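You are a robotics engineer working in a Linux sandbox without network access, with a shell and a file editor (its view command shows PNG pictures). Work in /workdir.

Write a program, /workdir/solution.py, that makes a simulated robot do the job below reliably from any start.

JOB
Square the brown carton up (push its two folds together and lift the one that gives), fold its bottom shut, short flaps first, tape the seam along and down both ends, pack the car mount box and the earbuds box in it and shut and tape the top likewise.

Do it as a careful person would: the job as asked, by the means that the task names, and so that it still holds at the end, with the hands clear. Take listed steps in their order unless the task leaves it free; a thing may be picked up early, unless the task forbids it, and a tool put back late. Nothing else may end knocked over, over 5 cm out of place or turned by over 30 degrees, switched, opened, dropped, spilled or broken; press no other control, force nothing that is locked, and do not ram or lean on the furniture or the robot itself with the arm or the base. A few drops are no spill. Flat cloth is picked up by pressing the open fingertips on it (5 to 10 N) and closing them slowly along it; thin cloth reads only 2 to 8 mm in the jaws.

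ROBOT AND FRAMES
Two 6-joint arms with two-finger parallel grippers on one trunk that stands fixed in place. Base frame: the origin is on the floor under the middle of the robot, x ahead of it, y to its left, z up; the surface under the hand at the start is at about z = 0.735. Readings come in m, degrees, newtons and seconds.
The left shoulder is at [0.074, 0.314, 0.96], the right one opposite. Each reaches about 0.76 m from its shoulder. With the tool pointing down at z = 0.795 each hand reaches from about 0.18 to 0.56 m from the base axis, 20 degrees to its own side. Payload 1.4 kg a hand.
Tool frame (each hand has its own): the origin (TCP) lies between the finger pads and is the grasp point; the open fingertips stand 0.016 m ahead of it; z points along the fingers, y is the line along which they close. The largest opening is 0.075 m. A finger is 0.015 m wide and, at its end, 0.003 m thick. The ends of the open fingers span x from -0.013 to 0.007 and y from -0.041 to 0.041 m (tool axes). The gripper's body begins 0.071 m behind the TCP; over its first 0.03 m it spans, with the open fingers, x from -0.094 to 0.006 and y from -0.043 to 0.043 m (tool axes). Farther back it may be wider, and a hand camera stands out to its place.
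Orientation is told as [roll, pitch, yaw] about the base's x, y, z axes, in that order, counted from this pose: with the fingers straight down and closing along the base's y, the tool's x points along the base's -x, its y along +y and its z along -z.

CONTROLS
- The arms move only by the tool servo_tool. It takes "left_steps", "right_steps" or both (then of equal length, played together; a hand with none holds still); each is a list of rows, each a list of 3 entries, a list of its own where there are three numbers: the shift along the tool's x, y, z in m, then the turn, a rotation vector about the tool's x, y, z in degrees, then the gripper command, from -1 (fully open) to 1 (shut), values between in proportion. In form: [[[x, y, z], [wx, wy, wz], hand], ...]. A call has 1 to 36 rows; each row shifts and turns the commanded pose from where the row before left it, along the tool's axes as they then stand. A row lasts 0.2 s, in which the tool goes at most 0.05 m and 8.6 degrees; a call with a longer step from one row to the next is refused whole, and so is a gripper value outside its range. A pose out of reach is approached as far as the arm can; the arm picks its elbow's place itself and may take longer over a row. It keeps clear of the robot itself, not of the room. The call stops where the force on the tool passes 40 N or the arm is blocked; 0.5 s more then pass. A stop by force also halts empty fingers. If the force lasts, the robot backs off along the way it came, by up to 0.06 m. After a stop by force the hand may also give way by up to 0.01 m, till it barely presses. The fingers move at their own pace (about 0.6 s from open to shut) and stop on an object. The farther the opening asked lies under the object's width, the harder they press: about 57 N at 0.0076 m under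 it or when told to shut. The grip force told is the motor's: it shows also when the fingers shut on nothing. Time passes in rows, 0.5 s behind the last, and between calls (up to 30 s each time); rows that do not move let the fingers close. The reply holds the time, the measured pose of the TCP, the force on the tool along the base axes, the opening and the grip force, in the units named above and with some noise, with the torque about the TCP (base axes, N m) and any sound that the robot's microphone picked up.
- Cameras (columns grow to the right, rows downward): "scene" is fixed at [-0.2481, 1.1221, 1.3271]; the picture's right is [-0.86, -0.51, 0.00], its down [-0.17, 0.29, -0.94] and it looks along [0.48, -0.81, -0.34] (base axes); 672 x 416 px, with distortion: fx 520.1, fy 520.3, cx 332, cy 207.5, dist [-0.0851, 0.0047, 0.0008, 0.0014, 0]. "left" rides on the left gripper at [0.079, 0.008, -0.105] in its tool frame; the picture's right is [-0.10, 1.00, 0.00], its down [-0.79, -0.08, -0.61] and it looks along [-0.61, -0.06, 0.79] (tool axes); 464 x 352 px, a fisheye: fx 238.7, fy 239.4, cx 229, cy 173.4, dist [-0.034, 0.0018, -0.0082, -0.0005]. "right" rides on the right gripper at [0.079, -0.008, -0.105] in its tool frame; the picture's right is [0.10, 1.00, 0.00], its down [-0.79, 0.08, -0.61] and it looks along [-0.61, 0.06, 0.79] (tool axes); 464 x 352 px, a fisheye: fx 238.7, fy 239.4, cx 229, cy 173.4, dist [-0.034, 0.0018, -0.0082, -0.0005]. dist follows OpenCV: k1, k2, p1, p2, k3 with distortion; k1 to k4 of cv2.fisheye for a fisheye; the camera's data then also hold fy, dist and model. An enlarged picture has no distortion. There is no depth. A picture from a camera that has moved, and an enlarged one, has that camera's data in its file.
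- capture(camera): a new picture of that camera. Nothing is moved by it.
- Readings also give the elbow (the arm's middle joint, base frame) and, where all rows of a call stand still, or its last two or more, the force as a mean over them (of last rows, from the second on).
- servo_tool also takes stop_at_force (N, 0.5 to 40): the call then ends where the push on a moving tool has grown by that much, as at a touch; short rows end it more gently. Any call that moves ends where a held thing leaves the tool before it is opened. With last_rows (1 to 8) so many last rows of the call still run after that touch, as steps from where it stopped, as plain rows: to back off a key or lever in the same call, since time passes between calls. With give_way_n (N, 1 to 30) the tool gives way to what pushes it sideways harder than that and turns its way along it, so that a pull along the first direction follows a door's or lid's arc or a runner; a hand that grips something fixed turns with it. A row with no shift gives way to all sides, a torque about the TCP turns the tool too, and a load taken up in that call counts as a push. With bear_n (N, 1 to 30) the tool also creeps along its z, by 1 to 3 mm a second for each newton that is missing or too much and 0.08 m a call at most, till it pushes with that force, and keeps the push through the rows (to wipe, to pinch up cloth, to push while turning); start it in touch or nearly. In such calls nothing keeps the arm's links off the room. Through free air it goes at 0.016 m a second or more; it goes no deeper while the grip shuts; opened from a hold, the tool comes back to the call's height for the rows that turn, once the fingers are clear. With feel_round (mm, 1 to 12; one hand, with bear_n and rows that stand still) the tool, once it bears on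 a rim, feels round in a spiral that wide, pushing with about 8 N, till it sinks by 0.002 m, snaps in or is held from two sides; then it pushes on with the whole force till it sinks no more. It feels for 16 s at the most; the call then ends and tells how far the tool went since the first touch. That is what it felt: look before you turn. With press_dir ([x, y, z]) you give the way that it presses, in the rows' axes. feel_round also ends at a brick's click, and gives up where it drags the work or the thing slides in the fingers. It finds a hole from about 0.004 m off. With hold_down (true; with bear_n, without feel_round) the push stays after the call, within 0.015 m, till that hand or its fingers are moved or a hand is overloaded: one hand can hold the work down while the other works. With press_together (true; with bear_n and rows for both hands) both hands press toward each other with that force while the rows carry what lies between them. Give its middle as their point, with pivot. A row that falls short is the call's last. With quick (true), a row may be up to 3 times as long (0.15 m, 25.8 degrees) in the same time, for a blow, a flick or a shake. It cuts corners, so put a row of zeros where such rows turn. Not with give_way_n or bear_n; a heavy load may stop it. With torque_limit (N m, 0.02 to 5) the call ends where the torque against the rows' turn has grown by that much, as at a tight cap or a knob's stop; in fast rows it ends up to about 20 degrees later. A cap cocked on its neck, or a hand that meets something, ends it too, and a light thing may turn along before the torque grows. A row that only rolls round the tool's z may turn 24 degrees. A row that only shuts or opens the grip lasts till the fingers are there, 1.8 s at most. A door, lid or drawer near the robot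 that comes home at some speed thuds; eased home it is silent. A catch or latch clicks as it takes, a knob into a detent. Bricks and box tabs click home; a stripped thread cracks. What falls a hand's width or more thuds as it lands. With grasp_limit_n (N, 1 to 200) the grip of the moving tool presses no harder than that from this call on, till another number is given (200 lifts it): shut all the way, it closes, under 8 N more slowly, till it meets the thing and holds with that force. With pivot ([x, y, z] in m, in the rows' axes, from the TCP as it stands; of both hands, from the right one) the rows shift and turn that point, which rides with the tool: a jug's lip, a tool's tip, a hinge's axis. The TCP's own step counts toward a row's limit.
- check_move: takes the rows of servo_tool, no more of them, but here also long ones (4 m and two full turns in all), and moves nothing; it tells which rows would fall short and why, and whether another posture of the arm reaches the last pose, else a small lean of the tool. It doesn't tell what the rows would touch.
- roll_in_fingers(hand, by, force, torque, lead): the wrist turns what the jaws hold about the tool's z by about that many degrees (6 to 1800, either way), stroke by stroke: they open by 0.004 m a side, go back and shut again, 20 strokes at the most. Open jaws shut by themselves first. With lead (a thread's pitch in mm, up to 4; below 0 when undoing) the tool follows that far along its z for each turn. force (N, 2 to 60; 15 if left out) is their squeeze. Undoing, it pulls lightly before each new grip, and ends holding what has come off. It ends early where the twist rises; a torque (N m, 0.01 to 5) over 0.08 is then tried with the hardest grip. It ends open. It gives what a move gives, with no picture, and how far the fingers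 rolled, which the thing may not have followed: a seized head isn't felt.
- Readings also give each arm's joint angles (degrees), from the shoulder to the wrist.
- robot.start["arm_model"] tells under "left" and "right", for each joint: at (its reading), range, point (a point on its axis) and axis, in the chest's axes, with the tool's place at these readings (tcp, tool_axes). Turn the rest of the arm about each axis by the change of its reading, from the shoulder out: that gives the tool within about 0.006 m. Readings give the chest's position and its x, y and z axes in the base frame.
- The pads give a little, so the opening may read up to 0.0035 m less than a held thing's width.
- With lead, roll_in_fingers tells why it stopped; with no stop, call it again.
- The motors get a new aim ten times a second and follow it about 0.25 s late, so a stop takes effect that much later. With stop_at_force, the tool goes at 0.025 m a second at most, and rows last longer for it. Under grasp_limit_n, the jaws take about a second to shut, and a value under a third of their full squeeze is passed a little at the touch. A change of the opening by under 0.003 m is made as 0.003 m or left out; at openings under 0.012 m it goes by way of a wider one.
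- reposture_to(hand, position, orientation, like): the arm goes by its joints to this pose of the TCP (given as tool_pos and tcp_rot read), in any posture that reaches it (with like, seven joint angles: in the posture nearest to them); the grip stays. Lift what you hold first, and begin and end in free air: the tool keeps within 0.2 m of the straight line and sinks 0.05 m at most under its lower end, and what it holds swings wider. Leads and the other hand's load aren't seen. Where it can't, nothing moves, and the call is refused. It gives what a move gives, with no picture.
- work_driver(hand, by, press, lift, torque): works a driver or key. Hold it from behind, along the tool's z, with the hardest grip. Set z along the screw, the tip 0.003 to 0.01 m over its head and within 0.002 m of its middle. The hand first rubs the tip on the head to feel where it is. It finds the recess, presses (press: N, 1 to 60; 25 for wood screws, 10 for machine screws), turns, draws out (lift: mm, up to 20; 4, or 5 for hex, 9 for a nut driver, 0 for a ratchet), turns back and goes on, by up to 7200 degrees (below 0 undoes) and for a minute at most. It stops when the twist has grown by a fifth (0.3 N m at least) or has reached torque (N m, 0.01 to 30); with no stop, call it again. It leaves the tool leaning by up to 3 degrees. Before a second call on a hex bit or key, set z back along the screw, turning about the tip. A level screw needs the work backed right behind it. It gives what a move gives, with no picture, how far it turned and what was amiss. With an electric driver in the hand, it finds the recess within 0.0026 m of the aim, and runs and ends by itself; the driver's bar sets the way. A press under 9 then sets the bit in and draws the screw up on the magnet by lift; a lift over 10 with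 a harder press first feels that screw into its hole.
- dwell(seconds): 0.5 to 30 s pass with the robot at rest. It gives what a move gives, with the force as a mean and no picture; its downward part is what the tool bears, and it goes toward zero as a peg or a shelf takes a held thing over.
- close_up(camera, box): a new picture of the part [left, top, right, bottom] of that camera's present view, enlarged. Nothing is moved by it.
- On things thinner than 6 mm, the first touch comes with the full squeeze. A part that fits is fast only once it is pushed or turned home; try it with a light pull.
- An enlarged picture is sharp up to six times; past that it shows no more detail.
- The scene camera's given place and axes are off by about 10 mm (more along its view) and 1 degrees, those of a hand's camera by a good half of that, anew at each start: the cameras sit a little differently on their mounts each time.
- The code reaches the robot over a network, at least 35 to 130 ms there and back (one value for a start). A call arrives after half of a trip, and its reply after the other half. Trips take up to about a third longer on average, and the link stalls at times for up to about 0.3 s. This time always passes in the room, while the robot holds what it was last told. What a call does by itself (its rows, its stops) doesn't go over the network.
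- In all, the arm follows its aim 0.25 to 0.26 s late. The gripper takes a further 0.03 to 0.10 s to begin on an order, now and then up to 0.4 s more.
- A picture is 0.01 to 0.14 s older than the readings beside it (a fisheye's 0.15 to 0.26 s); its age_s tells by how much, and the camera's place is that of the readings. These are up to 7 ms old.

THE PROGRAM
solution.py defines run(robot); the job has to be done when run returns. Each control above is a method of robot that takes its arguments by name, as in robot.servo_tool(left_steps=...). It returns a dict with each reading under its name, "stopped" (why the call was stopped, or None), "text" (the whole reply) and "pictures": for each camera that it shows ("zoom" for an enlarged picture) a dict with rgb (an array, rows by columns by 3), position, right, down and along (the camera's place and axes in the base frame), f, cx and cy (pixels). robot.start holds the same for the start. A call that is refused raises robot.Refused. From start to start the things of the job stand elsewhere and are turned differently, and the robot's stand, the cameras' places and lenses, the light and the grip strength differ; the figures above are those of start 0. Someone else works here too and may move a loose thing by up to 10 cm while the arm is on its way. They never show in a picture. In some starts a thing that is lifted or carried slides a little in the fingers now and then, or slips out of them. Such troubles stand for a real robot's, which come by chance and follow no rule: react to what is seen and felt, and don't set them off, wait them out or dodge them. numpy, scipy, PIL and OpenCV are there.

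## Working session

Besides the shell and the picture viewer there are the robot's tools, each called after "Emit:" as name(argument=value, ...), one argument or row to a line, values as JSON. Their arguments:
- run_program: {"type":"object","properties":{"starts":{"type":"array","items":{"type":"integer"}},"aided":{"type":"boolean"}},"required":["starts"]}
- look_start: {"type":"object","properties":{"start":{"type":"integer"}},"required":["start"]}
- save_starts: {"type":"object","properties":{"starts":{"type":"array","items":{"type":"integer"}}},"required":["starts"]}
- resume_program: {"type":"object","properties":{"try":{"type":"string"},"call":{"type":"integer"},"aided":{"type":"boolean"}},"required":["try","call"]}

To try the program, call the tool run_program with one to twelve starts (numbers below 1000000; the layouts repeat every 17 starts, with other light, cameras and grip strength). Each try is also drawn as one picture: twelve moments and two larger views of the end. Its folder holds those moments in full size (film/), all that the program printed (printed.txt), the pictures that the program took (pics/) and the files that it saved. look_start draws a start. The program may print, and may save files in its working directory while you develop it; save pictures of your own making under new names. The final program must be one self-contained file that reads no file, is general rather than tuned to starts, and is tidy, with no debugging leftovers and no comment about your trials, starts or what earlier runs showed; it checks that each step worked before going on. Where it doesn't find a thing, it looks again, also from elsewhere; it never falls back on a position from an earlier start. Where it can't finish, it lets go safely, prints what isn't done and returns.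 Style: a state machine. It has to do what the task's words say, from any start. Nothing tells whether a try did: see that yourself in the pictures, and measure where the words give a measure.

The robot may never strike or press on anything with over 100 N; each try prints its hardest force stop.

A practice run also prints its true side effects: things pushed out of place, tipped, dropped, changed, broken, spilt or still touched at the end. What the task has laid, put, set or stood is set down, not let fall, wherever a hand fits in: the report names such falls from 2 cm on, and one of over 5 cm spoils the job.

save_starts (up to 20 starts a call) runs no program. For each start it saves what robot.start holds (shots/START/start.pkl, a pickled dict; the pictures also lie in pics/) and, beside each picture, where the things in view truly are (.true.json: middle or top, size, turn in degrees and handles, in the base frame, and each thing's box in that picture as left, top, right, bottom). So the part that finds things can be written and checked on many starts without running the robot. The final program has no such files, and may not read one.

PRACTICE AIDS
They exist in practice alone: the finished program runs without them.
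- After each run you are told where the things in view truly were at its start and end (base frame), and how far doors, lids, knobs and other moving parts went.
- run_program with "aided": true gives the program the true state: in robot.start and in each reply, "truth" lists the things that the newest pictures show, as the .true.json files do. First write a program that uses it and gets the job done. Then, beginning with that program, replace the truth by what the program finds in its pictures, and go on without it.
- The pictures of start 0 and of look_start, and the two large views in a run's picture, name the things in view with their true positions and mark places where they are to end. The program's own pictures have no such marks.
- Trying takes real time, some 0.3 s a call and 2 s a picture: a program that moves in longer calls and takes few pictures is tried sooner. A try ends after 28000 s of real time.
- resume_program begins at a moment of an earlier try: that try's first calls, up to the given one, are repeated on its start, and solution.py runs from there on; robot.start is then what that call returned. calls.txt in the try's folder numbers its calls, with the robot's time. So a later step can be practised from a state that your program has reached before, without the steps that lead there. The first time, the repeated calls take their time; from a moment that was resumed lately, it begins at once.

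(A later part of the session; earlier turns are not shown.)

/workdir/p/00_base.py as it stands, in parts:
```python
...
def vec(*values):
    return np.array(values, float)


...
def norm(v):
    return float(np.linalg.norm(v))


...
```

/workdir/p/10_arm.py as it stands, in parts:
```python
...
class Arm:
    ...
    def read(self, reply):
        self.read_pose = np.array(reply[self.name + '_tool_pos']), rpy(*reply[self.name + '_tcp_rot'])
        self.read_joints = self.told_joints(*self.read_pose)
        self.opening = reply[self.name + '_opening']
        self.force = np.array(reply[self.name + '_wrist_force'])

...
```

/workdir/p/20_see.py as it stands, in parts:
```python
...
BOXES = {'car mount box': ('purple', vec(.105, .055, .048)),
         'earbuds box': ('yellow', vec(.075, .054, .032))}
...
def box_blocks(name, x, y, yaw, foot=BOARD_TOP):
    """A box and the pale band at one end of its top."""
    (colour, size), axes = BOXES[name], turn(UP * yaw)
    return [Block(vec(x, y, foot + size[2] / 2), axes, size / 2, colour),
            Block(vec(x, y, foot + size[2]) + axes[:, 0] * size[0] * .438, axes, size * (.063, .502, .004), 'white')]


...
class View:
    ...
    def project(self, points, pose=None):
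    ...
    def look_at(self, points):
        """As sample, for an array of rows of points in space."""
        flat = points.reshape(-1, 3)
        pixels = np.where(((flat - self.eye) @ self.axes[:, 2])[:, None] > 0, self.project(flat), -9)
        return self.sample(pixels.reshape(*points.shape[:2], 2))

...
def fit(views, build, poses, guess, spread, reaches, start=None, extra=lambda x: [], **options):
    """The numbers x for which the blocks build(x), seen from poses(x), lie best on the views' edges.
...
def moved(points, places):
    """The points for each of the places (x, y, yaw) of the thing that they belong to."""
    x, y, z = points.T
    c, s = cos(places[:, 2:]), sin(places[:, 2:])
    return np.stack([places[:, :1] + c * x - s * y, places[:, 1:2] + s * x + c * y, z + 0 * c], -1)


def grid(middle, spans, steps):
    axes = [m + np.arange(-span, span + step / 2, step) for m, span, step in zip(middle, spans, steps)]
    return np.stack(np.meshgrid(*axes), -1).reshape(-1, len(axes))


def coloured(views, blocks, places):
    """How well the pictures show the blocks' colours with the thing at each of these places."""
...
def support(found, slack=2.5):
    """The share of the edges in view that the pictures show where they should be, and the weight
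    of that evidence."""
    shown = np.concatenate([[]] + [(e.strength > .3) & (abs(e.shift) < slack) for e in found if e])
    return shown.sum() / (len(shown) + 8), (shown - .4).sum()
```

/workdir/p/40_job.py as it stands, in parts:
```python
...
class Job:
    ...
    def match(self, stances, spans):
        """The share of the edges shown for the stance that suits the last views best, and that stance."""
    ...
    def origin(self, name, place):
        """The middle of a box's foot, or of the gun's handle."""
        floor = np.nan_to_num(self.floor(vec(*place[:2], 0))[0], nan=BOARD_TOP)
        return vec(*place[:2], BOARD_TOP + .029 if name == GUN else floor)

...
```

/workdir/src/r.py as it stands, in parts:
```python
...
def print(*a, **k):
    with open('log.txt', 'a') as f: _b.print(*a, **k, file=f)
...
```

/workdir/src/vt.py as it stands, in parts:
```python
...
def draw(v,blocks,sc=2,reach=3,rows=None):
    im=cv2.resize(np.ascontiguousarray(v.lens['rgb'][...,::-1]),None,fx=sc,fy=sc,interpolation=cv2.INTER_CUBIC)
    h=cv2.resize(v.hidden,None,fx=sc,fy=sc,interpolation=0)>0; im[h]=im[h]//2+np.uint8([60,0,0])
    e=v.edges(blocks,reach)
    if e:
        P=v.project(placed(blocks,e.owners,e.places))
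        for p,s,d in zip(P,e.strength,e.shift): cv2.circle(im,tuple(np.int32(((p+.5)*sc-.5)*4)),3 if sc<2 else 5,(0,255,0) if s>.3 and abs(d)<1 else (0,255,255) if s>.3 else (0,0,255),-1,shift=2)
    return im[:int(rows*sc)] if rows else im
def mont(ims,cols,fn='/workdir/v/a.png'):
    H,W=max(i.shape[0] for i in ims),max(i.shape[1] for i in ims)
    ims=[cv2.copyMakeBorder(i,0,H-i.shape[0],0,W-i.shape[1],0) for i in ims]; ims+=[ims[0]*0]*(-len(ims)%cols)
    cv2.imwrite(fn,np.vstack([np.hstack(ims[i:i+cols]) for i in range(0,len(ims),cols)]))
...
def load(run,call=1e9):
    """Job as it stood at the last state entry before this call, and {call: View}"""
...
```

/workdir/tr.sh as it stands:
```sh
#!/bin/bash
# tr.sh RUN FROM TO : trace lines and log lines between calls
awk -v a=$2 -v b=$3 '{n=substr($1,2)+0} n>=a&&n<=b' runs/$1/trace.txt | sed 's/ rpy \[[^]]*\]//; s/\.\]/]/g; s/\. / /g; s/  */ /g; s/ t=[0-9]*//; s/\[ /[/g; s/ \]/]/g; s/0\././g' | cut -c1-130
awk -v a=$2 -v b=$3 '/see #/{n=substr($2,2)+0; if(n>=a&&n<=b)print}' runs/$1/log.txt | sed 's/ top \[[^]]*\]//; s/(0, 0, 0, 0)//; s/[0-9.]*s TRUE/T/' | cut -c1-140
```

```bash
cd /workdir && ls runs/082_start5 runs/082_start5/film; cat runs/082_start5/*.txt | grep -v "^#\|see #\|spot #\|^[0-9 ]*:" | head -5; for d in runs/082_start{0,4,5,7,14,16}; do echo $d; awk '/run_strip:1418/{c=0} /roll:1411/{c++; if(c>=5&&c<=8) printf "%s ", $0; if(c==8) print ""}' $d/trace.txt | sed -E 's/t=[0-9]* roll:1411 r n=[0-9] p \[[^]]*\] rpy \[[^]]*\]//g; s/rot \[[^]]*\] F \[[^]]*\] o [0-9.]* L[0-9\/]*//g; s/\.//g; s/  */ /g'; done
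```

```text
runs/082_start5:
calls.txt
film
film.png
log.txt
pics
printed.txt
shots.pkl
solution.py
states.pkl
trace.txt

runs/082_start5/film:
00_0s.png
01_37s.png
02_72s.png
03_97s.png
04_166s.png
05_215s.png
06_300s.png
07_374s.png
08_503s.png
09_621s.png
10_806s.png
11_855s.png
1 3.2 s servo_tool
2 3.2 s capture
3 3.3 s capture
4 6.4 s servo_tool
5 6.5 s capture
runs/082_start0
#140 err [ 1 -2 1] #141 err [-1 3 8] #142 err [-3 4 5] #143 err [ 4 -2 6] 
#214 err [-3 0 -0] #215 err [-5 6 8] #216 err [-3 5 5] #217 err [ 2 -2 5] 
#371 err [-2 2 1] #372 err [-1 11 12] #373 err [ 1 7 10] #374 err [4 5 9] 
#447 err [ 5 -3 1] #448 err [-7 16 16] #449 err [-3 10 9] #450 err [ 4 7 10] 
runs/082_start4
#236 err [ 2 -7 -4] #237 err [ 2 -6 -4] #238 err [-9 9 2] #239 err [-1 2 6] 
#326 err [-2 0 -2] #327 err [-2 0 -3] #328 err [-5 7 3] #329 err [0 2 3] 
#471 err [ 0 -2 1] #472 err [-6 14 15] #473 err [-1 8 9] #474 err [ 6 4 10] 
#545 err [ 0 -2 -0] #546 err [-23 31 22] #582 err [-1 -0 4] #583 err [-9 18 17] #584 err [-5 9 10] #585 err [ 4 6 11] 
runs/082_start5
#167 err [-1 -2 -1] #168 err [-1 -2 -3] #169 err [-6 7 3] #170 err [1 1 4] 
#262 err [-4 2 -1] #263 err [-4 2 -1] #264 err [-6 7 3] #265 err [2 1 4] 
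#407 err [-1 1 3] #408 err [-0 4 8] #409 err [-1 5 8] #410 err [5 2 8] 
#483 err [-1 2 6] #484 err [0 5 8] #485 err [-2 6 6] #486 err [5 3 8] 
runs/082_start7
#146 err [-3 -2 -1] #147 err [-7 10 12] #148 err [-5 7 7] #149 err [-1 2 6] 
#224 err [-5 2 -0] #225 err [-17 22 15] #226 err [-5 8 6] #227 err [3 2 7] 
#370 err [ 0 -2 -1] #371 err [-8 23 20] #407 err [ 0 -3 -2] #408 err [-8 21 18] #444 err [ 1 -3 -2] #445 err [-6 23 21] #481 err [ 0 -3 -2] #482 err [-5 19 18] #483 err [1 6 7] #484 err [5 1 7] 
#555 err [ 1 -1 1] #556 err [-20 27 17] #592 err [ 3 -2 1] #593 err [-16 26 17] #629 err [ 2 -1 1] #630 err [-17 27 17] #666 err [ 0 -2 1] #667 err [-18 28 21] runs/082_start14
#174 err [ 1 -5 -7] #175 err [0 1 0] #176 err [-6 6 -1] #177 err [ 0 -1 -0] 
#264 err [-3 -2 -3] #265 err [-7 9 10] #266 err [-6 7 4] #267 err [2 2 5] 
#422 err [ 4 -4 2] #423 err [-1 10 13] #424 err [-2 8 5] #425 err [ 2 -0 5] 
#534 err [ 3 -4 -2] #535 err [-18 29 17] #578 err [ 2 -4 0] #579 err [-12 20 14] #580 err [-8 10 5] #581 err [-1 4 6] 
runs/082_start16
#258 err [ 2 -4 -1] #259 err [-14 22 16] #295 err [-2 2 3] #296 err [-17 22 18] #332 err [-1 -0 2] #333 err [-16 25 20] #369 err [-2 2 3] #370 err [-18 26 17] 
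```

```bash
cd /workdir && ./tr.sh 082_start14 337 366; grep -n "spot #3[3-6]" runs/082_start14/log.txt; echo; ./tr.sh 082_start16 50 90;  grep "spot #" runs/082_start16/log.txt | head -20
```

```text
#338 rest:1076 l n=9 p [.343 .302 .976] err [1 -0 0] rot [0 -0 -0] F [0 -0 2] o .075 L6/1
#338 rest:1076 r n=9 p [.32 -.305 .975] err [-2 -3 0] rot [0 0 -0] F [1 0 -0] o .075 L5/0
#339 pick:1002 l n=4 p [.462 .279 .857] err [2 -1 -4] rot [-0 -0 0] F [-6 1 -2] o .075 L2/0
#341 pick:1002 l n=2 p [.459 .278 .803] err [2 -1 -3] rot [-0 0 -0] F [3 0 0] o .075 L7/0
#343 pick:1011 l n=2 p [.456 .278 .774] err [1 -1 -2] rot [0 0 -0] F [0 1 2] o .075 L7/0
#344 pick:1012 l n=1 p [.456 .278 .774] err [1 -0 -2] rot [0 0 -0] F [-0 1 2] o .075 L7/0
#345 pick:1013 l n=3 p [.455 .278 .751] err [-0 -0 0] rot [-0 -0 -0] F [1 1 1] o .075 L8/1
#346 pick:1014 l n=6 p [.453 .279 .748] err [-2 0 -3] rot [0 0 -0] F [-1 -0 2] o .053 L4/0
#347 pack:1533 l n=4 p [.455 .278 .852] err [2 -0 4] rot [-0 -1 -0] F [0 1 -4] o .053 L10/1
#348 pack:1535 l n=5 p [.36 .251 .956] err [0 1 1] rot [-0 -1 0] F [4 0 2] o .052 L4/0
#349 pack:1536 l n=8 p [.397 .037 .956] err [-2 10 1] rot [1 0 0] F [-1 2 -2] o .052 L10/1
#350 pack:1537 l n=1 p [.396 .035 .956] err [-3 8 1] rot [1 0 0] F [-3 5 -1] o .052 L15/2
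#351 pack:1538 l n=6 p [.401 .039 .858] err [2 12 16] rot [1 -1 0] F [-4 7 8] o .052 L27/2
#352 let_go:1041 l n=2 p [.4 .045 .84] err [1 18 27] rot [1 0 -0] F [-1 8 11] o .052 L41/1
#353 let_go:1042 l n=1 p [.399 .043 .839] err [0 16 26] rot [0 0 -0] F [-2 14 19] o .052 L61/1
#354 let_go:1043 l n=3 p [.389 .026 .786] err [-9 -1 -6] rot [0 1 -1] F [-0 2 12] o .053 L24/2
#355 let_go:1046 l n=1 p [.389 .026 .786] err [-10 -1 -6] rot [1 1 -0] F [-3 5 9] o .052 L28/1
#356 let_go:1047 l n=4 p [.389 .03 .788] err [-10 3 -5] rot [1 2 -0] F [0 2 1] o .075 L31/1
#357 pack:1540 l n=6 p [.379 .01 .944] err [4 -21 -16] rot [-1 -0 -0] F [-3 2 -3] o .070 L10/1
#358 look:904 l n=9 p [.292 .229 1.084] err [11 -17 -14] rot [-2 -0 -0] F [0 -2 0] o .075 L3/0
#358 look:904 r n=9 p [.279 -.197 1.097] err [-3 -2 -1] rot [0 -0 0] F [-3 -2 -2] o .075 L7/0
#361 look:904 l n=3 p [.375 .26 1.082] err [10 -16 -15] rot [-1 -0 0] F [-4 0 -3] o .075 L0/0
#361 look:904 r n=3 p [.362 -.229 1.096] err [-2 -4 -2] rot [0 0 -0] F [-4 -0 -3] o .075 L4/0
#364 look:904 l n=6 p [.22 .173 1.087] err [6 -16 -11] rot [-2 -0 -0] F [3 -1 3] o .075 L1/0
#364 look:904 r n=6 p [.182 -.168 1.14] err [-2 -4 -2] rot [0 -0 0] F [4 2 4] o .075 L4/0
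  see #337 q=0.82 (0.409 0.026 yaw -100 sh 87 UP ) T [0.402 0.026 0.793] yaw 81 wall 88 {'kb': 90, 'fb': 90, 'lb': 98, 'rb': 97}
  see #360 q=0.00 (0.409 0.026 yaw -100 sh 87 UP ) T [ 0.425 -0.149  0.793] yaw 83 wall 88 {'kb': 90, 'fb': 90, 'ft': 1, 'lb': 98, 'rb': 96,
  see #363 q=0.00 (0.409 0.026 yaw -100 sh 87 UP ) T [ 0.425 -0.149  0.793] yaw 83 wall 88 {'kb': 90, 'fb': 90, 'ft': 1, 'lb': 98, 'rb': 96,
  see #366 q=0.82 (0.431 -0.153 yaw -96 sh 87 UP ) T [ 0.425 -0.149  0.793] yaw 83 wall 88 {'kb': 90, 'fb': 90, 'ft': 1, 'lb': 98, 'rb': 96,
8:  spot #36 earbuds box [ 0.486  0.079 13.893] ([0.473, 0.083, 0.757], 105.0)
74:  spot #340 earbuds box [0.478 0.279 1.707] ([0.465, 0.285, 0.751], 91.0)
75:  spot #342 earbuds box [ 0.476  0.278 -0.127] ([0.465, 0.285, 0.751], 91.0)

#50 pick:1002 l n=9 p [.468 .162 .863] err [1 -2 -1] rot [-0 0 -0] F [-4 2 -1] o .075 L4/0
#52 pick:1002 l n=2 p [.478 .173 .809] err [0 0 -2] rot [0 0 -0] F [2 -0 1] o .075 L7/0
#54 pick:1008 l n=2 p [.476 .162 .869] err [2 -0 4] rot [0 -1 -0] F [-3 0 -1] o .075 L8/0
#55 search:983 l n=10 p [.341 .3 .976] err [3 -0 0] rot [0 -0 -0] F [3 -2 0] o .075 L6/0
#57 search:983 l n=5 p [.305 .468 .955] err [2 1 1] rot [0 0 -0] F [5 2 2] o .075 L1/0
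#59 pick:1002 l n=10 p [.475 .159 .864] err [2 -3 -1] rot [-0 -0 -0] F [-2 2 0] o .075 L2/1
#61 search:983 l n=10 p [.34 .299 .977] err [2 -1 1] rot [-0 -0 -0] F [4 -2 1] o .075 L6/0
#63 pick:1002 l n=8 p [.478 .169 .865] err [4 -2 0] rot [-0 -0 -0] F [1 -0 0] o .075 L4/0
#65 pick:1002 l n=2 p [.484 .18 .809] err [0 -0 -2] rot [0 0 -0] F [3 -1 1] o .075 L7/0
#67 pick:1011 l n=2 p [.483 .188 .779] err [-0 -1 -2] rot [0 0 -0] F [0 -1 1] o .075 L7/0
#68 pick:1012 l n=1 p [.483 .189 .779] err [-1 -0 -3] rot [0 0 0] F [2 -1 -0] o .075 L5/0
#69 pick:1013 l n=3 p [.486 .194 .756] err [-0 0 -1] rot [0 -0 -0] F [-0 -0 1] o .075 L7/0
#70 pick:1014 l n=6 p [.486 .194 .755] err [0 1 -2] rot [0 -0 -0] F [0 0 3] o .053 L6/0
#71 shift:1059 l n=3 p [.486 .18 .842] err [4 -3 9] rot [-0 -1 0] F [-4 3 -1] o .008 L0/0
#72 clear_hands:1570 l n=1 p [.487 .178 .845] err [1 -2 3] rot [0 -1 -0] F [0 1 -2] o .011 L11/1
#73 clear_hands:1572 l n=7 p [.49 .177 .965] err [4 -3 2] rot [-0 -1 -0] F [4 -2 2] o .011 L4/0
#74 clear_hands:1570 r n=1 p [.33 -.304 .958] err [-1 1 -1] rot [-0 0 0] F [2 0 1] o .075 L5/0
#75 clear_hands:1572 r n=1 p [.332 -.304 .971] err [1 1 1] rot [-0 -0 0] F [-2 -1 -3] o .075 L6/0
#76 clear_hands:1579 l n=10 p [.338 .299 .978] err [0 -2 2] rot [0 -1 -0] F [3 -1 2] o .075 L0/0
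#76 clear_hands:1579 r n=10 p [.328 -.299 .977] err [1 2 1] rot [0 -1 0] F [3 -0 1] o .075 L2/0
#77 search:983 l n=1 p [.338 .299 .978] err [0 -2 2] rot [0 -0 -0] F [2 -1 1] o .075 L0/1
#79 pick:1002 l n=10 p [.484 .177 .866] err [1 -3 2] rot [-0 -1 -0] F [-5 2 -1] o .075 L5/0
#81 pick:1002 l n=2 p [.488 .189 .811] err [1 -0 0] rot [0 -0 -1] F [4 -1 1] o .075 L8/1
#83 pick:1011 l n=2 p [.49 .193 .78] err [-1 -0 -2] rot [0 0 -0] F [-3 0 1] o .075 L6/0
#84 pick:1012 l n=1 p [.49 .193 .78] err [-1 -0 -1] rot [0 0 0] F [-3 1 1] o .075 L5/0
#85 pick:1013 l n=3 p [.494 .196 .77] err [1 -3 13] rot [0 -1 -0] F [-1 -1 7] o .075 L20/1
#86 pick:1014 l n=6 p [.505 .193 .771] err [12 -5 14] rot [-1 -3 -0] F [0 0 7] o .000 L25/3
#87 pick:1016 l n=4 p [.479 .203 .772] err [-13 5 15] rot [1 3 -1] F [-2 0 9] o .075 L24/2
#88 pick:1017 l n=4 p [.487 .173 .871] err [3 -4 6] rot [-0 -1 -0] F [-0 1 -2] o .075 L9/0
#89 clear_hands:1570 l n=1 p [.489 .171 .875] err [1 -3 5] rot [0 -1 -0] F [3 -0 -1] o .075 L10/1
#90 clear_hands:1572 l n=4 p [.485 .164 .953] err [1 -2 3] rot [0 -1 0] F [-7 3 -4] o .075 L4/0
  spot #17 car mount box [  0.299   0.182 -85.402] ([0.293, 0.186, 0.765], 4.0)
  spot #17 earbuds box [   0.481    0.182 -114.249] ([0.478, 0.186, 0.757], -22.0)
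  spot #18 tape gun [ 0.343 -0.565 11.777] ([0.331, -0.563, 0.77], 10.0)
  spot #20 car mount box None ([0.293, 0.186, 0.765], 4.0)
  spot #22 car mount box [ 0.297  0.185 94.638] ([0.293, 0.186, 0.765], 4.0)
  spot #24 car mount box None ([0.293, 0.186, 0.765], 4.0)
  spot #26 car mount box [ 0.297  0.184 94.823] ([0.293, 0.186, 0.765], 4.0)
  spot #28 car mount box [ 0.297  0.18  92.448] ([0.293, 0.186, 0.765], 4.0)
  spot #30 car mount box [ 0.298  0.181 93.918] ([0.293, 0.186, 0.765], 4.0)
  spot #44 earbuds box [   0.48     0.184 -114.089] ([0.478, 0.186, 0.757], -22.0)
  spot #46 earbuds box None ([0.478, 0.186, 0.757], -22.0)
  spot #49 earbuds box [   0.477    0.184 -119.565] ([0.478, 0.186, 0.757], -22.0)
  spot #51 earbuds box [   0.482    0.184 -111.583] ([0.478, 0.186, 0.757], -22.0)
  spot #53 earbuds box None ([0.478, 0.186, 0.757], -22.0)
  spot #56 earbuds box None ([0.478, 0.186, 0.757], -22.0)
  spot #58 earbuds box [   0.482    0.184 -112.916] ([0.478, 0.186, 0.757], -22.0)
  spot #60 earbuds box None ([0.478, 0.186, 0.757], -22.0)
  spot #62 earbuds box [ 0.486  0.19  58.815] ([0.478, 0.186, 0.757], -22.0)
  spot #64 earbuds box [ 0.488  0.191 67.162] ([0.478, 0.186, 0.757], -22.0)
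  spot #66 earbuds box [ 0.486  0.194 68.071] ([0.478, 0.186, 0.757], -22.0)
```

```bash
cd /workdir && ls runs/082_start14/pics | sed -n '1,400p' | awk -F_ '$1>=330 && $1<=370' | tr '\n' ' '; ls runs/082_start14/film; sed -n 336,366p runs/082_start14/calls.txt | tr '\n' ';'; grep -n "HEARD\|TEXT\|!!" runs/082_start14/log.txt | sed -n 1,60p | grep -v rip | cut -c1-200; cat src/vt.py; cat mont.py
```

```text
330_left.json 330_left.png 331_right.json 331_right.png 333_right.json 333_right.png 342_left.json 342_left.png 343_right.json 343_right.png 353_left.json 353_left.png 354_right.json 354_right.png 358_left.json 358_left.png 360_left.json 360_left.png 00_0s.png
01_51s.png
02_73s.png
03_116s.png
04_190s.png
05_242s.png
06_334s.png
07_417s.png
08_578s.png
09_797s.png
10_885s.png
11_1026s.png
336 575.0 s capture;337 575.1 s capture;338 578.5 s servo_tool;339 579.9 s servo_tool;340 580.0 s capture;341 581.1 s servo_tool;342 581.2 s capture;343 582.4 s servo_tool;344 583.2 s servo_tool;345 584.4 s servo_tool;346 587.3 s servo_tool;347 588.7 s servo_tool;348 590.3 s servo_tool;349 592.5 s servo_tool;350 593.4 s servo_tool;351 595.2 s servo_tool;352 596.2 s servo_tool;353 597.0 s servo_tool;354 598.2 s servo_tool;355 599.1 s servo_tool;356 601.2 s servo_tool;357 603.1 s servo_tool;358 605.6 s servo_tool;359 605.7 s capture;360 605.8 s capture;361 607.9 s servo_tool;362 608.0 s capture;363 608.1 s capture;364 610.9 s servo_tool;365 611.0 s capture;366 611.1 s capture;41:HEARD 339.0 snap
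47:!! reach right [ 0.579 -0.062  0.948] [ -0. -32.  25.] [24. 62. 18. 68. 90. -1.] -7.7
63:HEARD 475.7 snap
97:HEARD 733.4 snap
118:HEARD 889.5 snap
139:HEARD 972.9 snap
import glob,json,pickle,base64,sys,time
for f in sorted(glob.glob('/workdir/p/[0-9]*.py')): exec(open(f).read())
np.set_printoptions(precision=3,suppress=True,linewidth=220)
def draw(v,blocks,sc=2,reach=3,rows=None):
    im=cv2.resize(np.ascontiguousarray(v.lens['rgb'][...,::-1]),None,fx=sc,fy=sc,interpolation=cv2.INTER_CUBIC)
    h=cv2.resize(v.hidden,None,fx=sc,fy=sc,interpolation=0)>0; im[h]=im[h]//2+np.uint8([60,0,0])
    e=v.edges(blocks,reach)
    if e:
        P=v.project(placed(blocks,e.owners,e.places))
        for p,s,d in zip(P,e.strength,e.shift): cv2.circle(im,tuple(np.int32(((p+.5)*sc-.5)*4)),3 if sc<2 else 5,(0,255,0) if s>.3 and abs(d)<1 else (0,255,255) if s>.3 else (0,0,255),-1,shift=2)
    return im[:int(rows*sc)] if rows else im
def mont(ims,cols,fn='/workdir/v/a.png'):
    H,W=max(i.shape[0] for i in ims),max(i.shape[1] for i in ims)
    ims=[cv2.copyMakeBorder(i,0,H-i.shape[0],0,W-i.shape[1],0) for i in ims]; ims+=[ims[0]*0]*(-len(ims)%cols)
    cv2.imwrite(fn,np.vstack([np.hstack(ims[i:i+cols]) for i in range(0,len(ims),cols)]))
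def things(L): return {t['name'].replace('brown carton ',''):t for t in L}
import types,os
exec(open('/workdir/p/dev.py').read())
def load(run,call=1e9):
    """Job as it stood at the last state entry before this call, and {call: View}"""
    d=glob.glob(f'/workdir/runs/{run}*')[0]; L=pickle.load(open(d+'/states.pkl','rb')); S=[s for s in L if s['call']<=call and s['call']>0]; S=S[-1] if S else L[0]
    st=pickle.load(open('/workdir/shots/0/start.pkl','rb')); job=Job(types.SimpleNamespace(start=st)); load_job(job,S['job']); V={}
    for s in pickle.load(open(d+'/shots.pkl','rb')):
        v=View({**s['lens'],'rgb':cv2.imdecode(s['png'],1)}); v.arm=getattr(job,s['arm']); v.joints={getattr(job,k):q for k,q in s['joints'].items()}; v.openings={getattr(job,k):q for k,q in s['openings'].items()}
        v.truth=things(s['truth'] or []); v.call=s['call']; V[s['call']]=job.eyes.place(v)
    return job,V
import sys,cv2,numpy as np,glob
# mont.py out cols scale files...
out,cols,sc=sys.argv[1],int(sys.argv[2]),float(sys.argv[3])
ims=[cv2.imread(f) for f in sys.argv[4:]]
ims=[cv2.resize(i,None,fx=sc,fy=sc,interpolation=cv2.INTER_AREA if sc<1 else cv2.INTER_CUBIC) for i in ims]
H=max(i.shape[0] for i in ims);W=max(i.shape[1] for i in ims)
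rows=(len(ims)+cols-1)//cols
M=np.zeros((rows*H,cols*W,3),np.uint8)
for k,(i,f) in enumerate(zip(ims,sys.argv[4:])):
    cv2.putText(i,f.split('/')[-1][:-4],(3,12),0,0.42,(0,255,255),1)
    M[k//cols*H:k//cols*H+i.shape[0],k%cols*W:k%cols*W+i.shape[1]]=i
cv2.imwrite(out,M)
```

```bash
cd /workdir && cat > /tmp/t1.py <<'E'
exec(open('/workdir/src/vt.py').read())
job,V=load('082_start14',350)
print([c for c in V if 330<c<372])
ims=[np.ascontiguousarray(V[c].lens['rgb'][...,::-1]) for c in V if 334<c<368]
mont(ims,4)
for c in V:
    if 334<c<368:
        T=V[c].truth
        print(c,{k:T[k].get('centre') for k in T if k in('brown carton','earbuds box','car mount box')})
E
python3 /tmp/t1.py
```

```text
[336, 337, 340, 342, 359, 360, 362, 363, 365, 366]
336 {'brown carton': [0.326, 0.035, 0.793], 'car mount box': [0.389, 0.028, 0.769], 'earbuds box': [0.465, 0.285, 0.751]}
337 {'brown carton': [0.326, 0.035, 0.793], 'car mount box': [0.389, 0.028, 0.769], 'earbuds box': [0.465, 0.285, 0.751]}
340 {'brown carton': [0.326, 0.035, 0.793], 'car mount box': [0.389, 0.028, 0.769], 'earbuds box': [0.465, 0.285, 0.751]}
342 {'brown carton': [0.326, 0.035, 0.793], 'car mount box': [0.389, 0.028, 0.769], 'earbuds box': [0.465, 0.285, 0.751]}
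359 {'brown carton': [0.348, -0.143, 0.793], 'car mount box': [0.412, -0.144, 0.769], 'earbuds box': [0.345, 0.041, 0.757]}
360 {'brown carton': [0.348, -0.143, 0.793], 'car mount box': [0.412, -0.144, 0.769], 'earbuds box': [0.345, 0.041, 0.757]}
362 {'brown carton': [0.348, -0.143, 0.793], 'car mount box': [0.412, -0.144, 0.769], 'earbuds box': [0.345, 0.041, 0.757]}
363 {'brown carton': [0.348, -0.143, 0.793], 'car mount box': [0.412, -0.144, 0.769], 'earbuds box': [0.345, 0.041, 0.757]}
365 {'brown carton': [0.348, -0.143, 0.793], 'car mount box': [0.412, -0.144, 0.769], 'earbuds box': [0.345, 0.041, 0.757]}
366 {'brown carton': [0.348, -0.143, 0.793], 'car mount box': [0.412, -0.144, 0.769], 'earbuds box': [0.345, 0.041, 0.757]}
```

View /workdir/v/a.png

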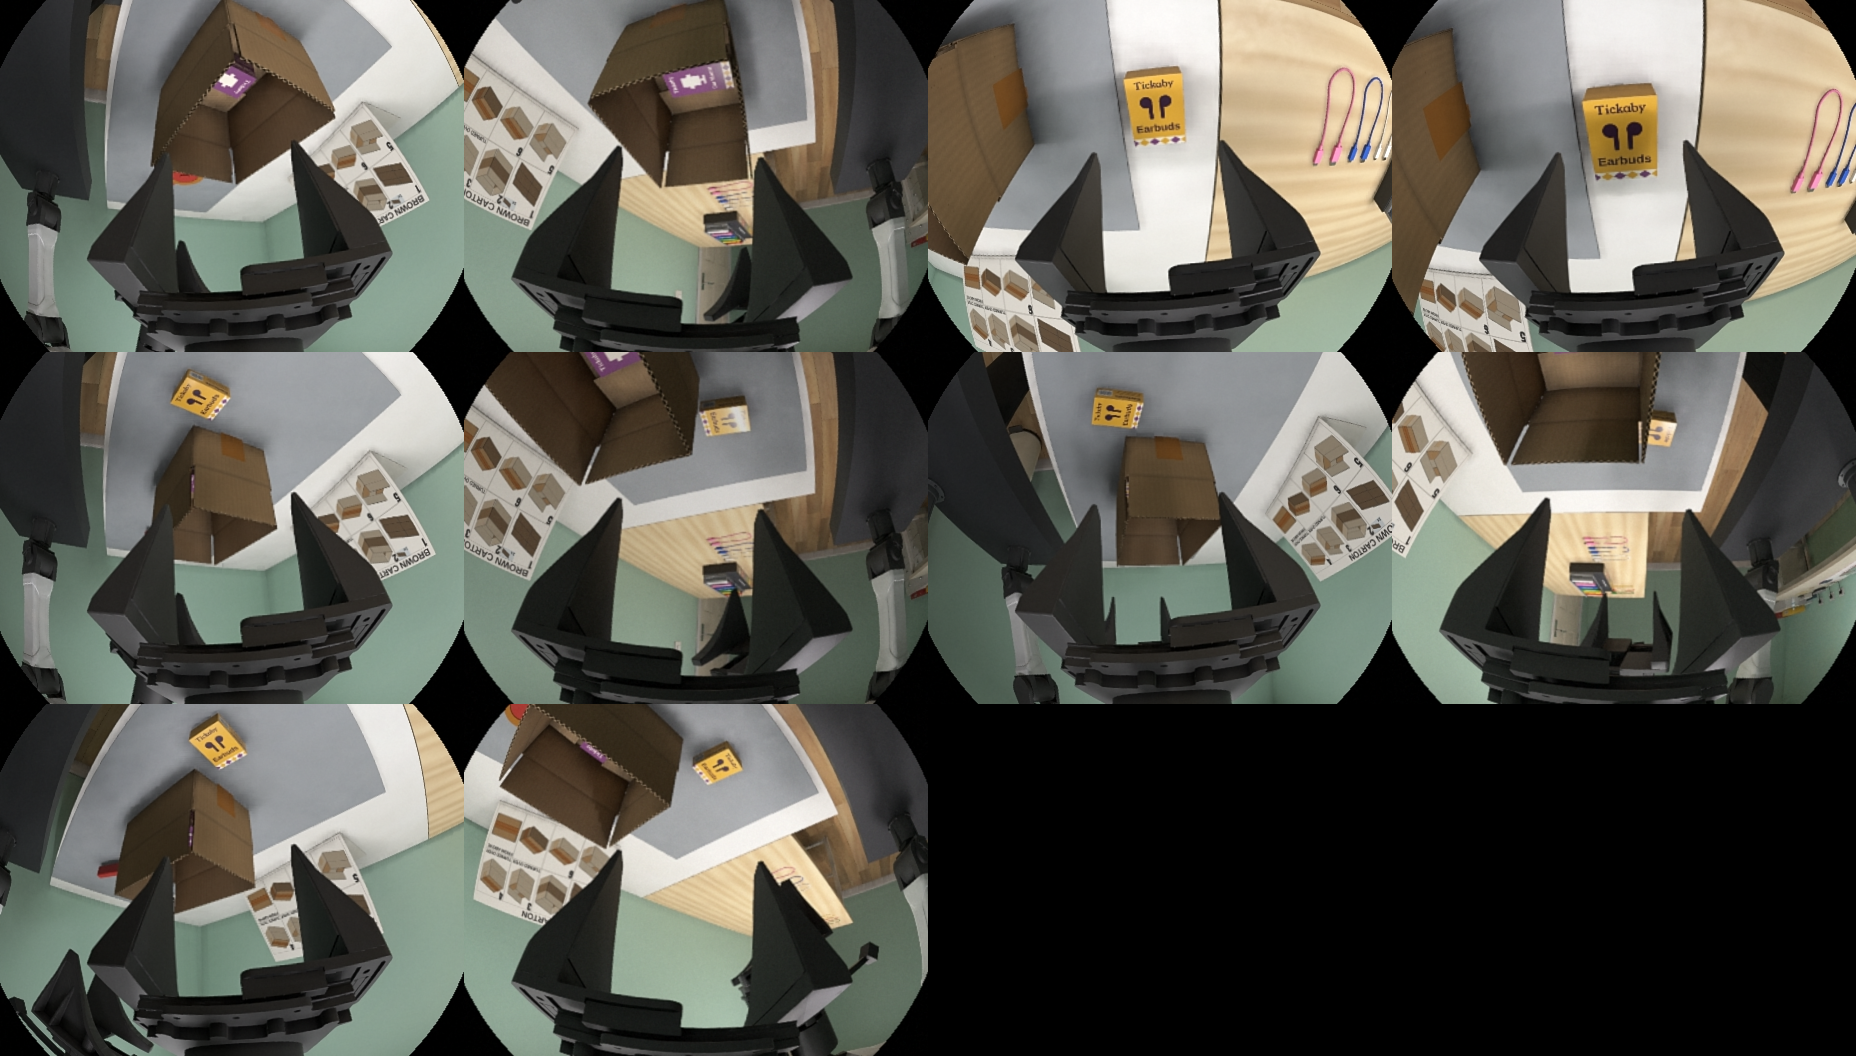

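```bash
cd /workdir && grep "spot #" runs/082_start16/log.txt | sed -n 21,40p; cat > /tmp/t1.py <<'E'
exec(open('/workdir/src/vt.py').read())
job,V=load('082_start16',60)
cs=[c for c in V if 18<c<95]
print(cs)
ims=[]
for c in [20,22,24,44,46,53,56,60,66,78,80,82]:
    if c in V:
        im=np.ascontiguousarray(V[c].lens['rgb'][:262,:,::-1]); cv2.putText(im,str(c),(3,14),0,.5,(0,255,255),1); ims.append(im)
mont(ims,4)
E
python3 /tmp/t1.py; for d in runs/082_start*; do echo $d $(grep -c "spot #.*None" $d/log.txt) $(grep -c "spot #" $d/log.txt); done
```

```text
  spot #78 earbuds box [   0.491    0.2   -111.773] ([0.488, 0.203, 0.757], -19.0)
  spot #80 earbuds box [   0.492    0.2   -111.861] ([0.488, 0.203, 0.757], -19.0)
  spot #82 earbuds box [   0.493    0.198 -110.056] ([0.511, 0.158, 0.757], -19.0)
  spot #95 earbuds box [   0.516    0.153 -111.715] ([0.513, 0.156, 0.757], -21.0)
  spot #97 earbuds box [   0.515    0.154 -113.675] ([0.513, 0.156, 0.757], -21.0)
  spot #99 earbuds box None ([0.513, 0.156, 0.757], -21.0)
  spot #102 earbuds box None ([0.513, 0.156, 0.757], -21.0)
  spot #104 earbuds box [   0.514    0.154 -114.051] ([0.513, 0.156, 0.757], -21.0)
  spot #106 earbuds box None ([0.513, 0.156, 0.757], -21.0)
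  spot #108 earbuds box None ([0.513, 0.156, 0.757], -21.0)
  spot #110 earbuds box [   0.514    0.153 -113.422] ([0.513, 0.156, 0.757], -21.0)
  spot #112 earbuds box None ([0.513, 0.156, 0.757], -21.0)
  spot #114 earbuds box None ([0.513, 0.156, 0.757], -21.0)
  spot #116 earbuds box [   0.511    0.152 -123.209] ([0.513, 0.156, 0.757], -21.0)
  spot #118 earbuds box [   0.517    0.154 -111.585] ([0.513, 0.156, 0.757], -21.0)
  spot #120 earbuds box [   0.517    0.155 -113.032] ([0.513, 0.156, 0.757], -21.0)
  spot #223 tape gun [ 0.34  -0.566 11.219] ([0.331, -0.562, 0.77], 10.0)
  spot #225 tape gun [ 0.341 -0.566 11.438] ([0.331, -0.562, 0.77], 10.0)
  spot #245 tape gun [ 0.387 -0.44  54.172] ([0.383, -0.443, 0.77], 54.0)
  spot #247 tape gun [ 0.389 -0.438 55.422] ([0.383, -0.443, 0.77], 54.0)
[20, 22, 24, 26, 28, 30, 44, 46, 49, 51, 53, 56, 58, 60, 62, 64, 66, 78, 80, 82]
runs/082_start0 6 32
runs/082_start1 0 7
runs/082_start10 0 7
runs/082_start12 0 7
runs/082_start13 1 7
runs/082_start14 1 30
runs/082_start16 12 48
runs/082_start2 2 12
runs/082_start4 1 29
runs/082_start5 0 23
runs/082_start7 0 33
runs/082_start8 0 7
```

View /workdir/v/a.png

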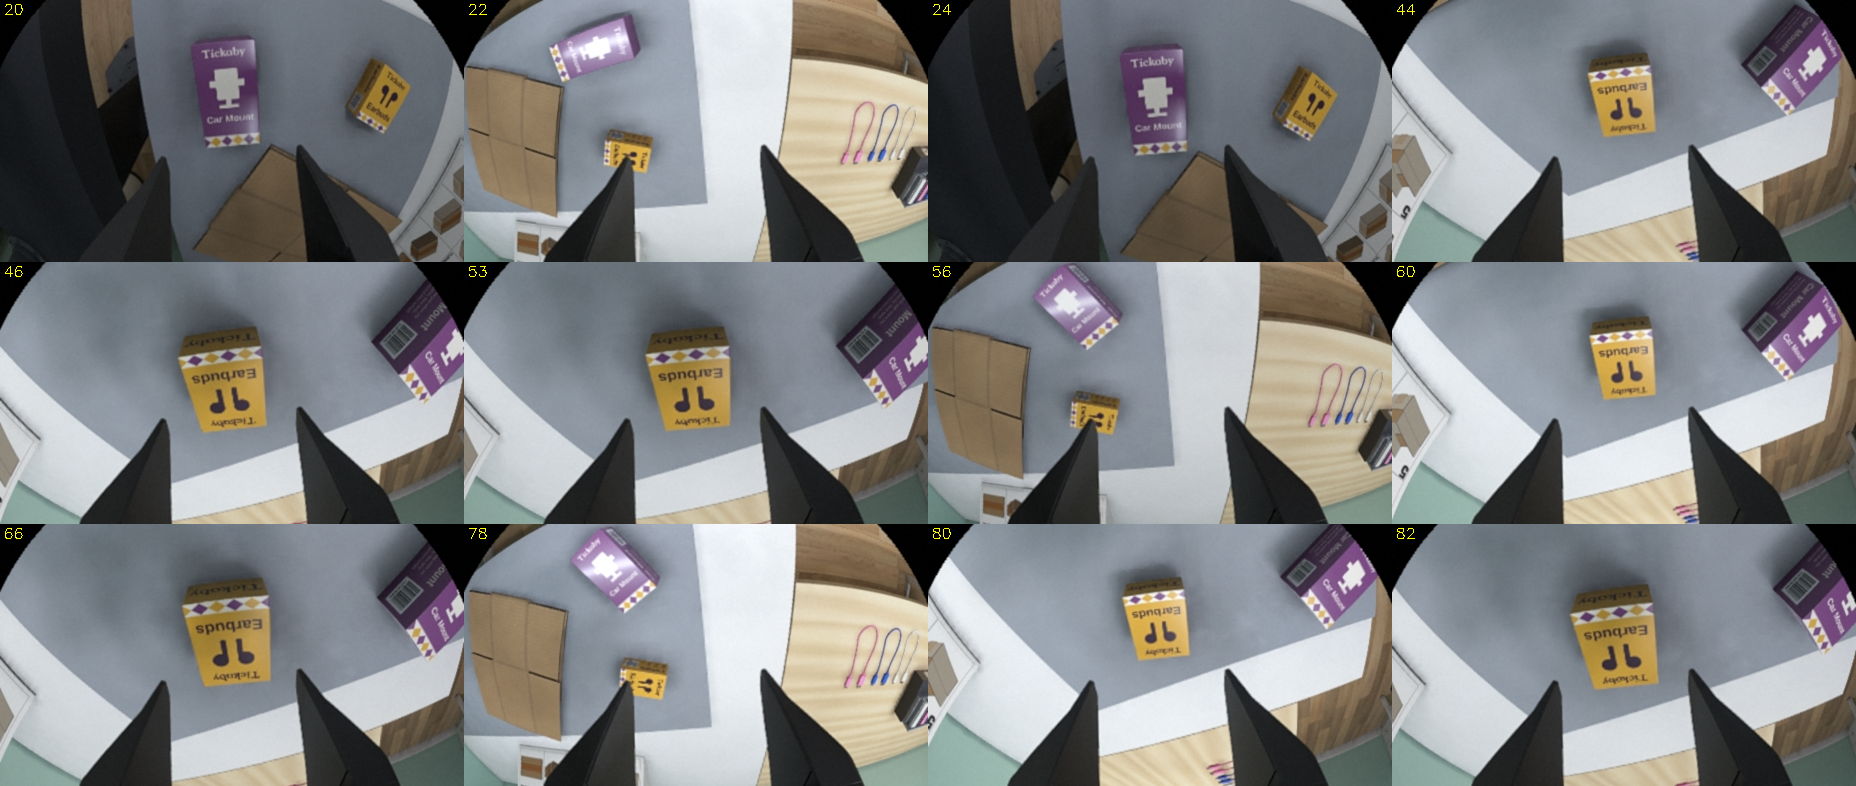

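```bash
cd /workdir && cat > /tmp/t1.py <<'E'
exec(open('/workdir/src/vt.py').read())
job,V=load('082_start16',60)
ims=[]
print({a.name:g for a,g in job.eyes.grey.items()})
for c,name,g in [(20,'car mount box',(.299,.182,-85)),(24,'car mount box',(.297,.185,94)),(44,'earbuds box',(.481,.182,-114)),(46,'earbuds box',(.48,.184,-114)),(60,'earbuds box',(.482,.184,-113)),(66,'earbuds box',(.482,.184,-113))]:
    v=V[c]; poses=[(v.eye,v.axes,v.zoom)]
    build=lambda x,y,yaw,z: box_blocks(name,x,y,yaw,z)
    near=max(1,.3/min(norm(v.eye-b.centre) for b in build(*g,.741)))
    x,found=fit([v],lambda x:build(*x),lambda x:poses,np.r_[g,.741],[.02,.02,12,.008],np.int32(vec(13,9,6,4,4)*near))
    P=grid((x[0],x[1],.741+BOXES[name][1][2]),(.015,.015,0),(.003,.003,1))
    f,t=v.look_at(P[None])
    print(c,x,support(found,2.5*near),coloured([v],build(0,0,0,x[3]),x[None,:3]),'tint',np.median(f[0],0),np.percentile(f[0],80,0), 'board', np.median(v.features[200:240,60:120].reshape(-1,3),0))
    ims.append(draw(v,build(*x),1.5,4,262))
mont(ims,3)
E
python3 /tmp/t1.py
```

```text
{'left': array([0.308, 0.334, 0.358]), 'right': array([0.32, 0.33, 0.35])}
20 [  0.298   0.184 -85.737   0.741] (np.float64(0.6382978723404256), np.float64(14.399999999999997)) [0.579] tint [0.373 0.328 5.786] [0.394 0.364 6.185] board [0.332 0.336 4.43 ]
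24 [ 0.297  0.181 94.532  0.741] (np.float64(0.4878048780487805), np.float64(10.399999999999999)) [0.378] tint [0.369 0.327 5.835] [0.389 0.357 6.231] board [0.332 0.336 4.5  ]
44 [   0.48     0.183 -112.369    0.741] (np.float64(0.8947368421052632), np.float64(40.800000000000004)) [0.075] tint [0.461 0.188 6.096] [0.479 0.231 6.141] board [0.35  0.316 6.424]
46 [   0.482    0.185 -112.144    0.739] (np.float64(0.8933333333333333), np.float64(40.2)) [0.235] tint [0.477 0.165 5.94 ] [0.488 0.237 6.06 ] board [0.35  0.316 6.493]
60 [   0.481    0.183 -112.185    0.741] (np.float64(0.881578947368421), np.float64(39.800000000000004)) [0.049] tint [0.458 0.194 6.175] [0.476 0.235 6.221] board [0.35  0.316 6.502]
66 [   0.482    0.185 -111.832    0.739] (np.float64(0.8918918918918919), np.float64(39.6)) [0.14] tint [0.468 0.179 5.882] [0.487 0.25  6.022] board [0.35  0.316 6.465]
```

View /workdir/v/a.png

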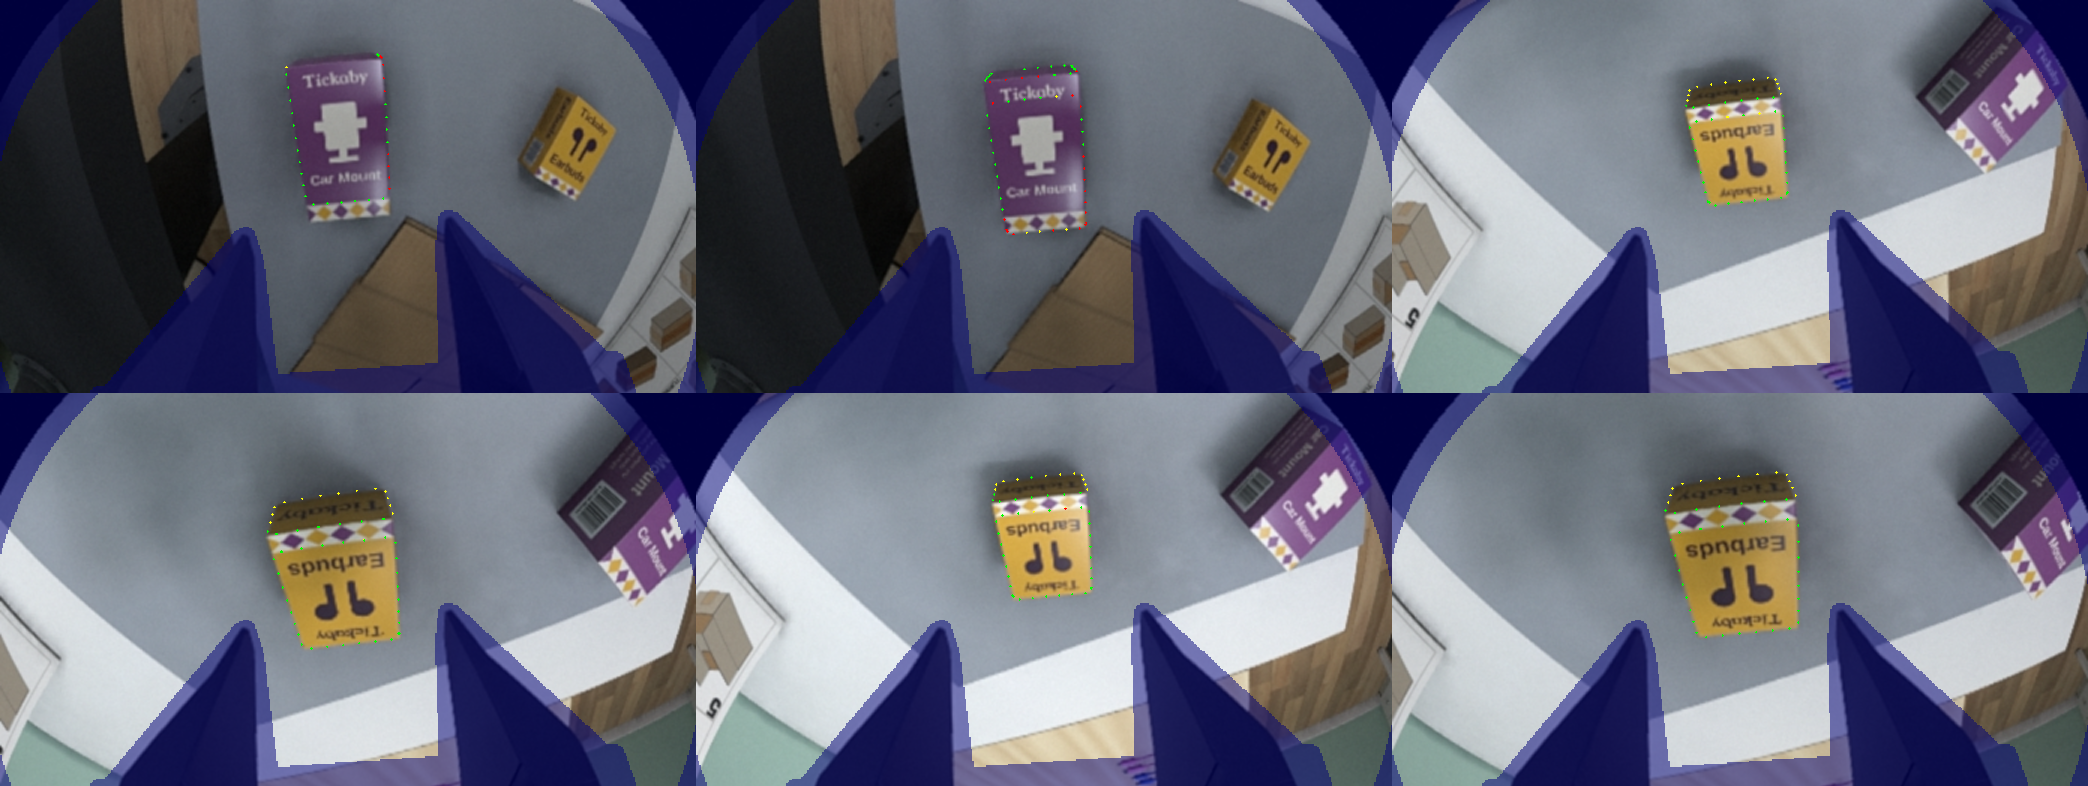

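```bash
cd /workdir && cat src/spots.py; cat src/sub.py; cat > /tmp/t1.py <<'E'
exec(open('/workdir/src/vt.py').read())
import re
rows=[]; patches={n:[] for n in BOXES}
for d in sorted(glob.glob('/workdir/runs/082_start*')):
    run=os.path.basename(d); job,V=load(run,60)
    for l in open(d+'/log.txt'):
        m=re.match(r'  spot #(\d+) (\w[\w ]*box) \[([^\]]*)\]',l)
        if m and int(m[1])>18:
            c,name,x=int(m[1]),m[2],np.array(m[3].split(),float); v=V[c]; s=BOXES[name][1]
            z=job.origin(name,x)[2]+s[2]
            u,w=np.meshgrid(np.linspace(-.6,.6,60)*s[1],np.linspace(-.6,.6,96)*s[0])
            P=moved(np.c_[w.ravel(),u.ravel(),0*u.ravel()+z],x[None]).reshape(96,60,3)
            px=v.project(P.reshape(-1,3)).reshape(96,60,2).astype(np.float32)
            im=cv2.remap(np.ascontiguousarray(v.lens['rgb'][...,::-1]),px[...,0],px[...,1],cv2.INTER_LINEAR)
            f,t=v.look_at(P)
            inner=f[12:80,8:52].reshape(-1,3)
            k=inner[:,2]>np.median(inner[:,2]) if 'ear' in name else inner[:,2]<np.median(inner[:,2])
            rows.append((name,run,c,*np.median(inner[k],0)[:2])); patches[name].append(im)
for n in BOXES:
    A=np.array([r[3:] for r in rows if r[0]==n]); print(n,len(A),np.percentile(A,[0,5,25,50,75,95,100],axis=0).T)
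mont(patches['car mount box'][:60]+patches['earbuds box'][:90],25)
E
python3 /tmp/t1.py
```

```text
# regression test of Job.spot on all hover views with truth
exec(open('/workdir/src/vt.py').read())
import re
rng=np.random.default_rng(0)
for run in sys.argv[1:]:
    job,V=load(run); log=open(glob.glob(f'/workdir/runs/{run}*')[0]+'/log.txt').read()
    for m in re.finditer(r'spot #(\d+) (tape gun|car mount box|earbuds box)',log):
        c,name=int(m[1]),m[2]; v=V[c]
        if c<=18: vs=[V[k] for k in sorted(V) if k<=18 and V[k].arm is (job.right if name==GUN else job.left)]
        else: vs=[v]
        T=next((t for w in vs for k,t in w.truth.items() if name in k),None)
        if not T: print(run,c,name,'no truth'); continue
        t=vec(*(T['handles'][0] if name==GUN else T['centre'])[:2],T['yaw']-90*(name!=GUN))
        guess,spans=(t+rng.uniform(-1,1,3)*(.06,.06,25),(.12,.12,40)) if c>18 else ((.38,-.56,10),(.2,.27,60)) if name==GUN else ((.42,.17,0),(.25,.3,175))
        q=[0]; loc=job.eyes.locate
        def L(*a):
            r=Eyes.locate(*a); q[:]=r[1],r[0][3]-a[2][3]; return r
        job.eyes.locate=L; t0=time.time()
        p=job.spot(name,vs,guess,spans)
        print(run,c,name,'q %.2f dz %.0f'%(q[0],q[1]*1000),None if p is None else np.r_[(p-t)[:2]*1000,wrap(p[2]-t[2])].round(),'%.1fs'%(time.time()-t0))
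def sub(f,a,b,n=1):
    f='/workdir/p/'+{'b':'00_base.py','a':'10_arm.py','s':'20_see.py','e':'30_eyes.py','c':'35_carton.py','j':'40_job.py'}.get(f,f)
    s=open(f).read(); assert s.count(a)==n or n==0 and a in s,(f,s.count(a),a); open(f,'w').write(s.replace(a,b))
def method(name,text,f='/workdir/p/40_job.py',before=None):
    """replace (or insert before another) a method"""
    import re
    s=open(f).read(); text=text.strip('\n')+'\n\n' if text.strip() else ''
    m=re.search(r'(    @\w+\n)?    def %s\(.*?\n\n(?=    def |    # ---|    @|\n|\Z)'%(before or name),s+'\n',re.S)
    assert m,name
    open(f,'w').write(s[:m.start()]+text+s[(m.start() if before else m.end()):])
car mount box 39 [[0.367 0.377 0.386 0.394 0.395 0.398 0.401]
 [0.344 0.35  0.36  0.364 0.367 0.37  0.372]]
earbuds box 53 [[0.386 0.45  0.467 0.48  0.485 0.496 0.497]
 [0.133 0.134 0.149 0.157 0.174 0.185 0.27 ]]
```

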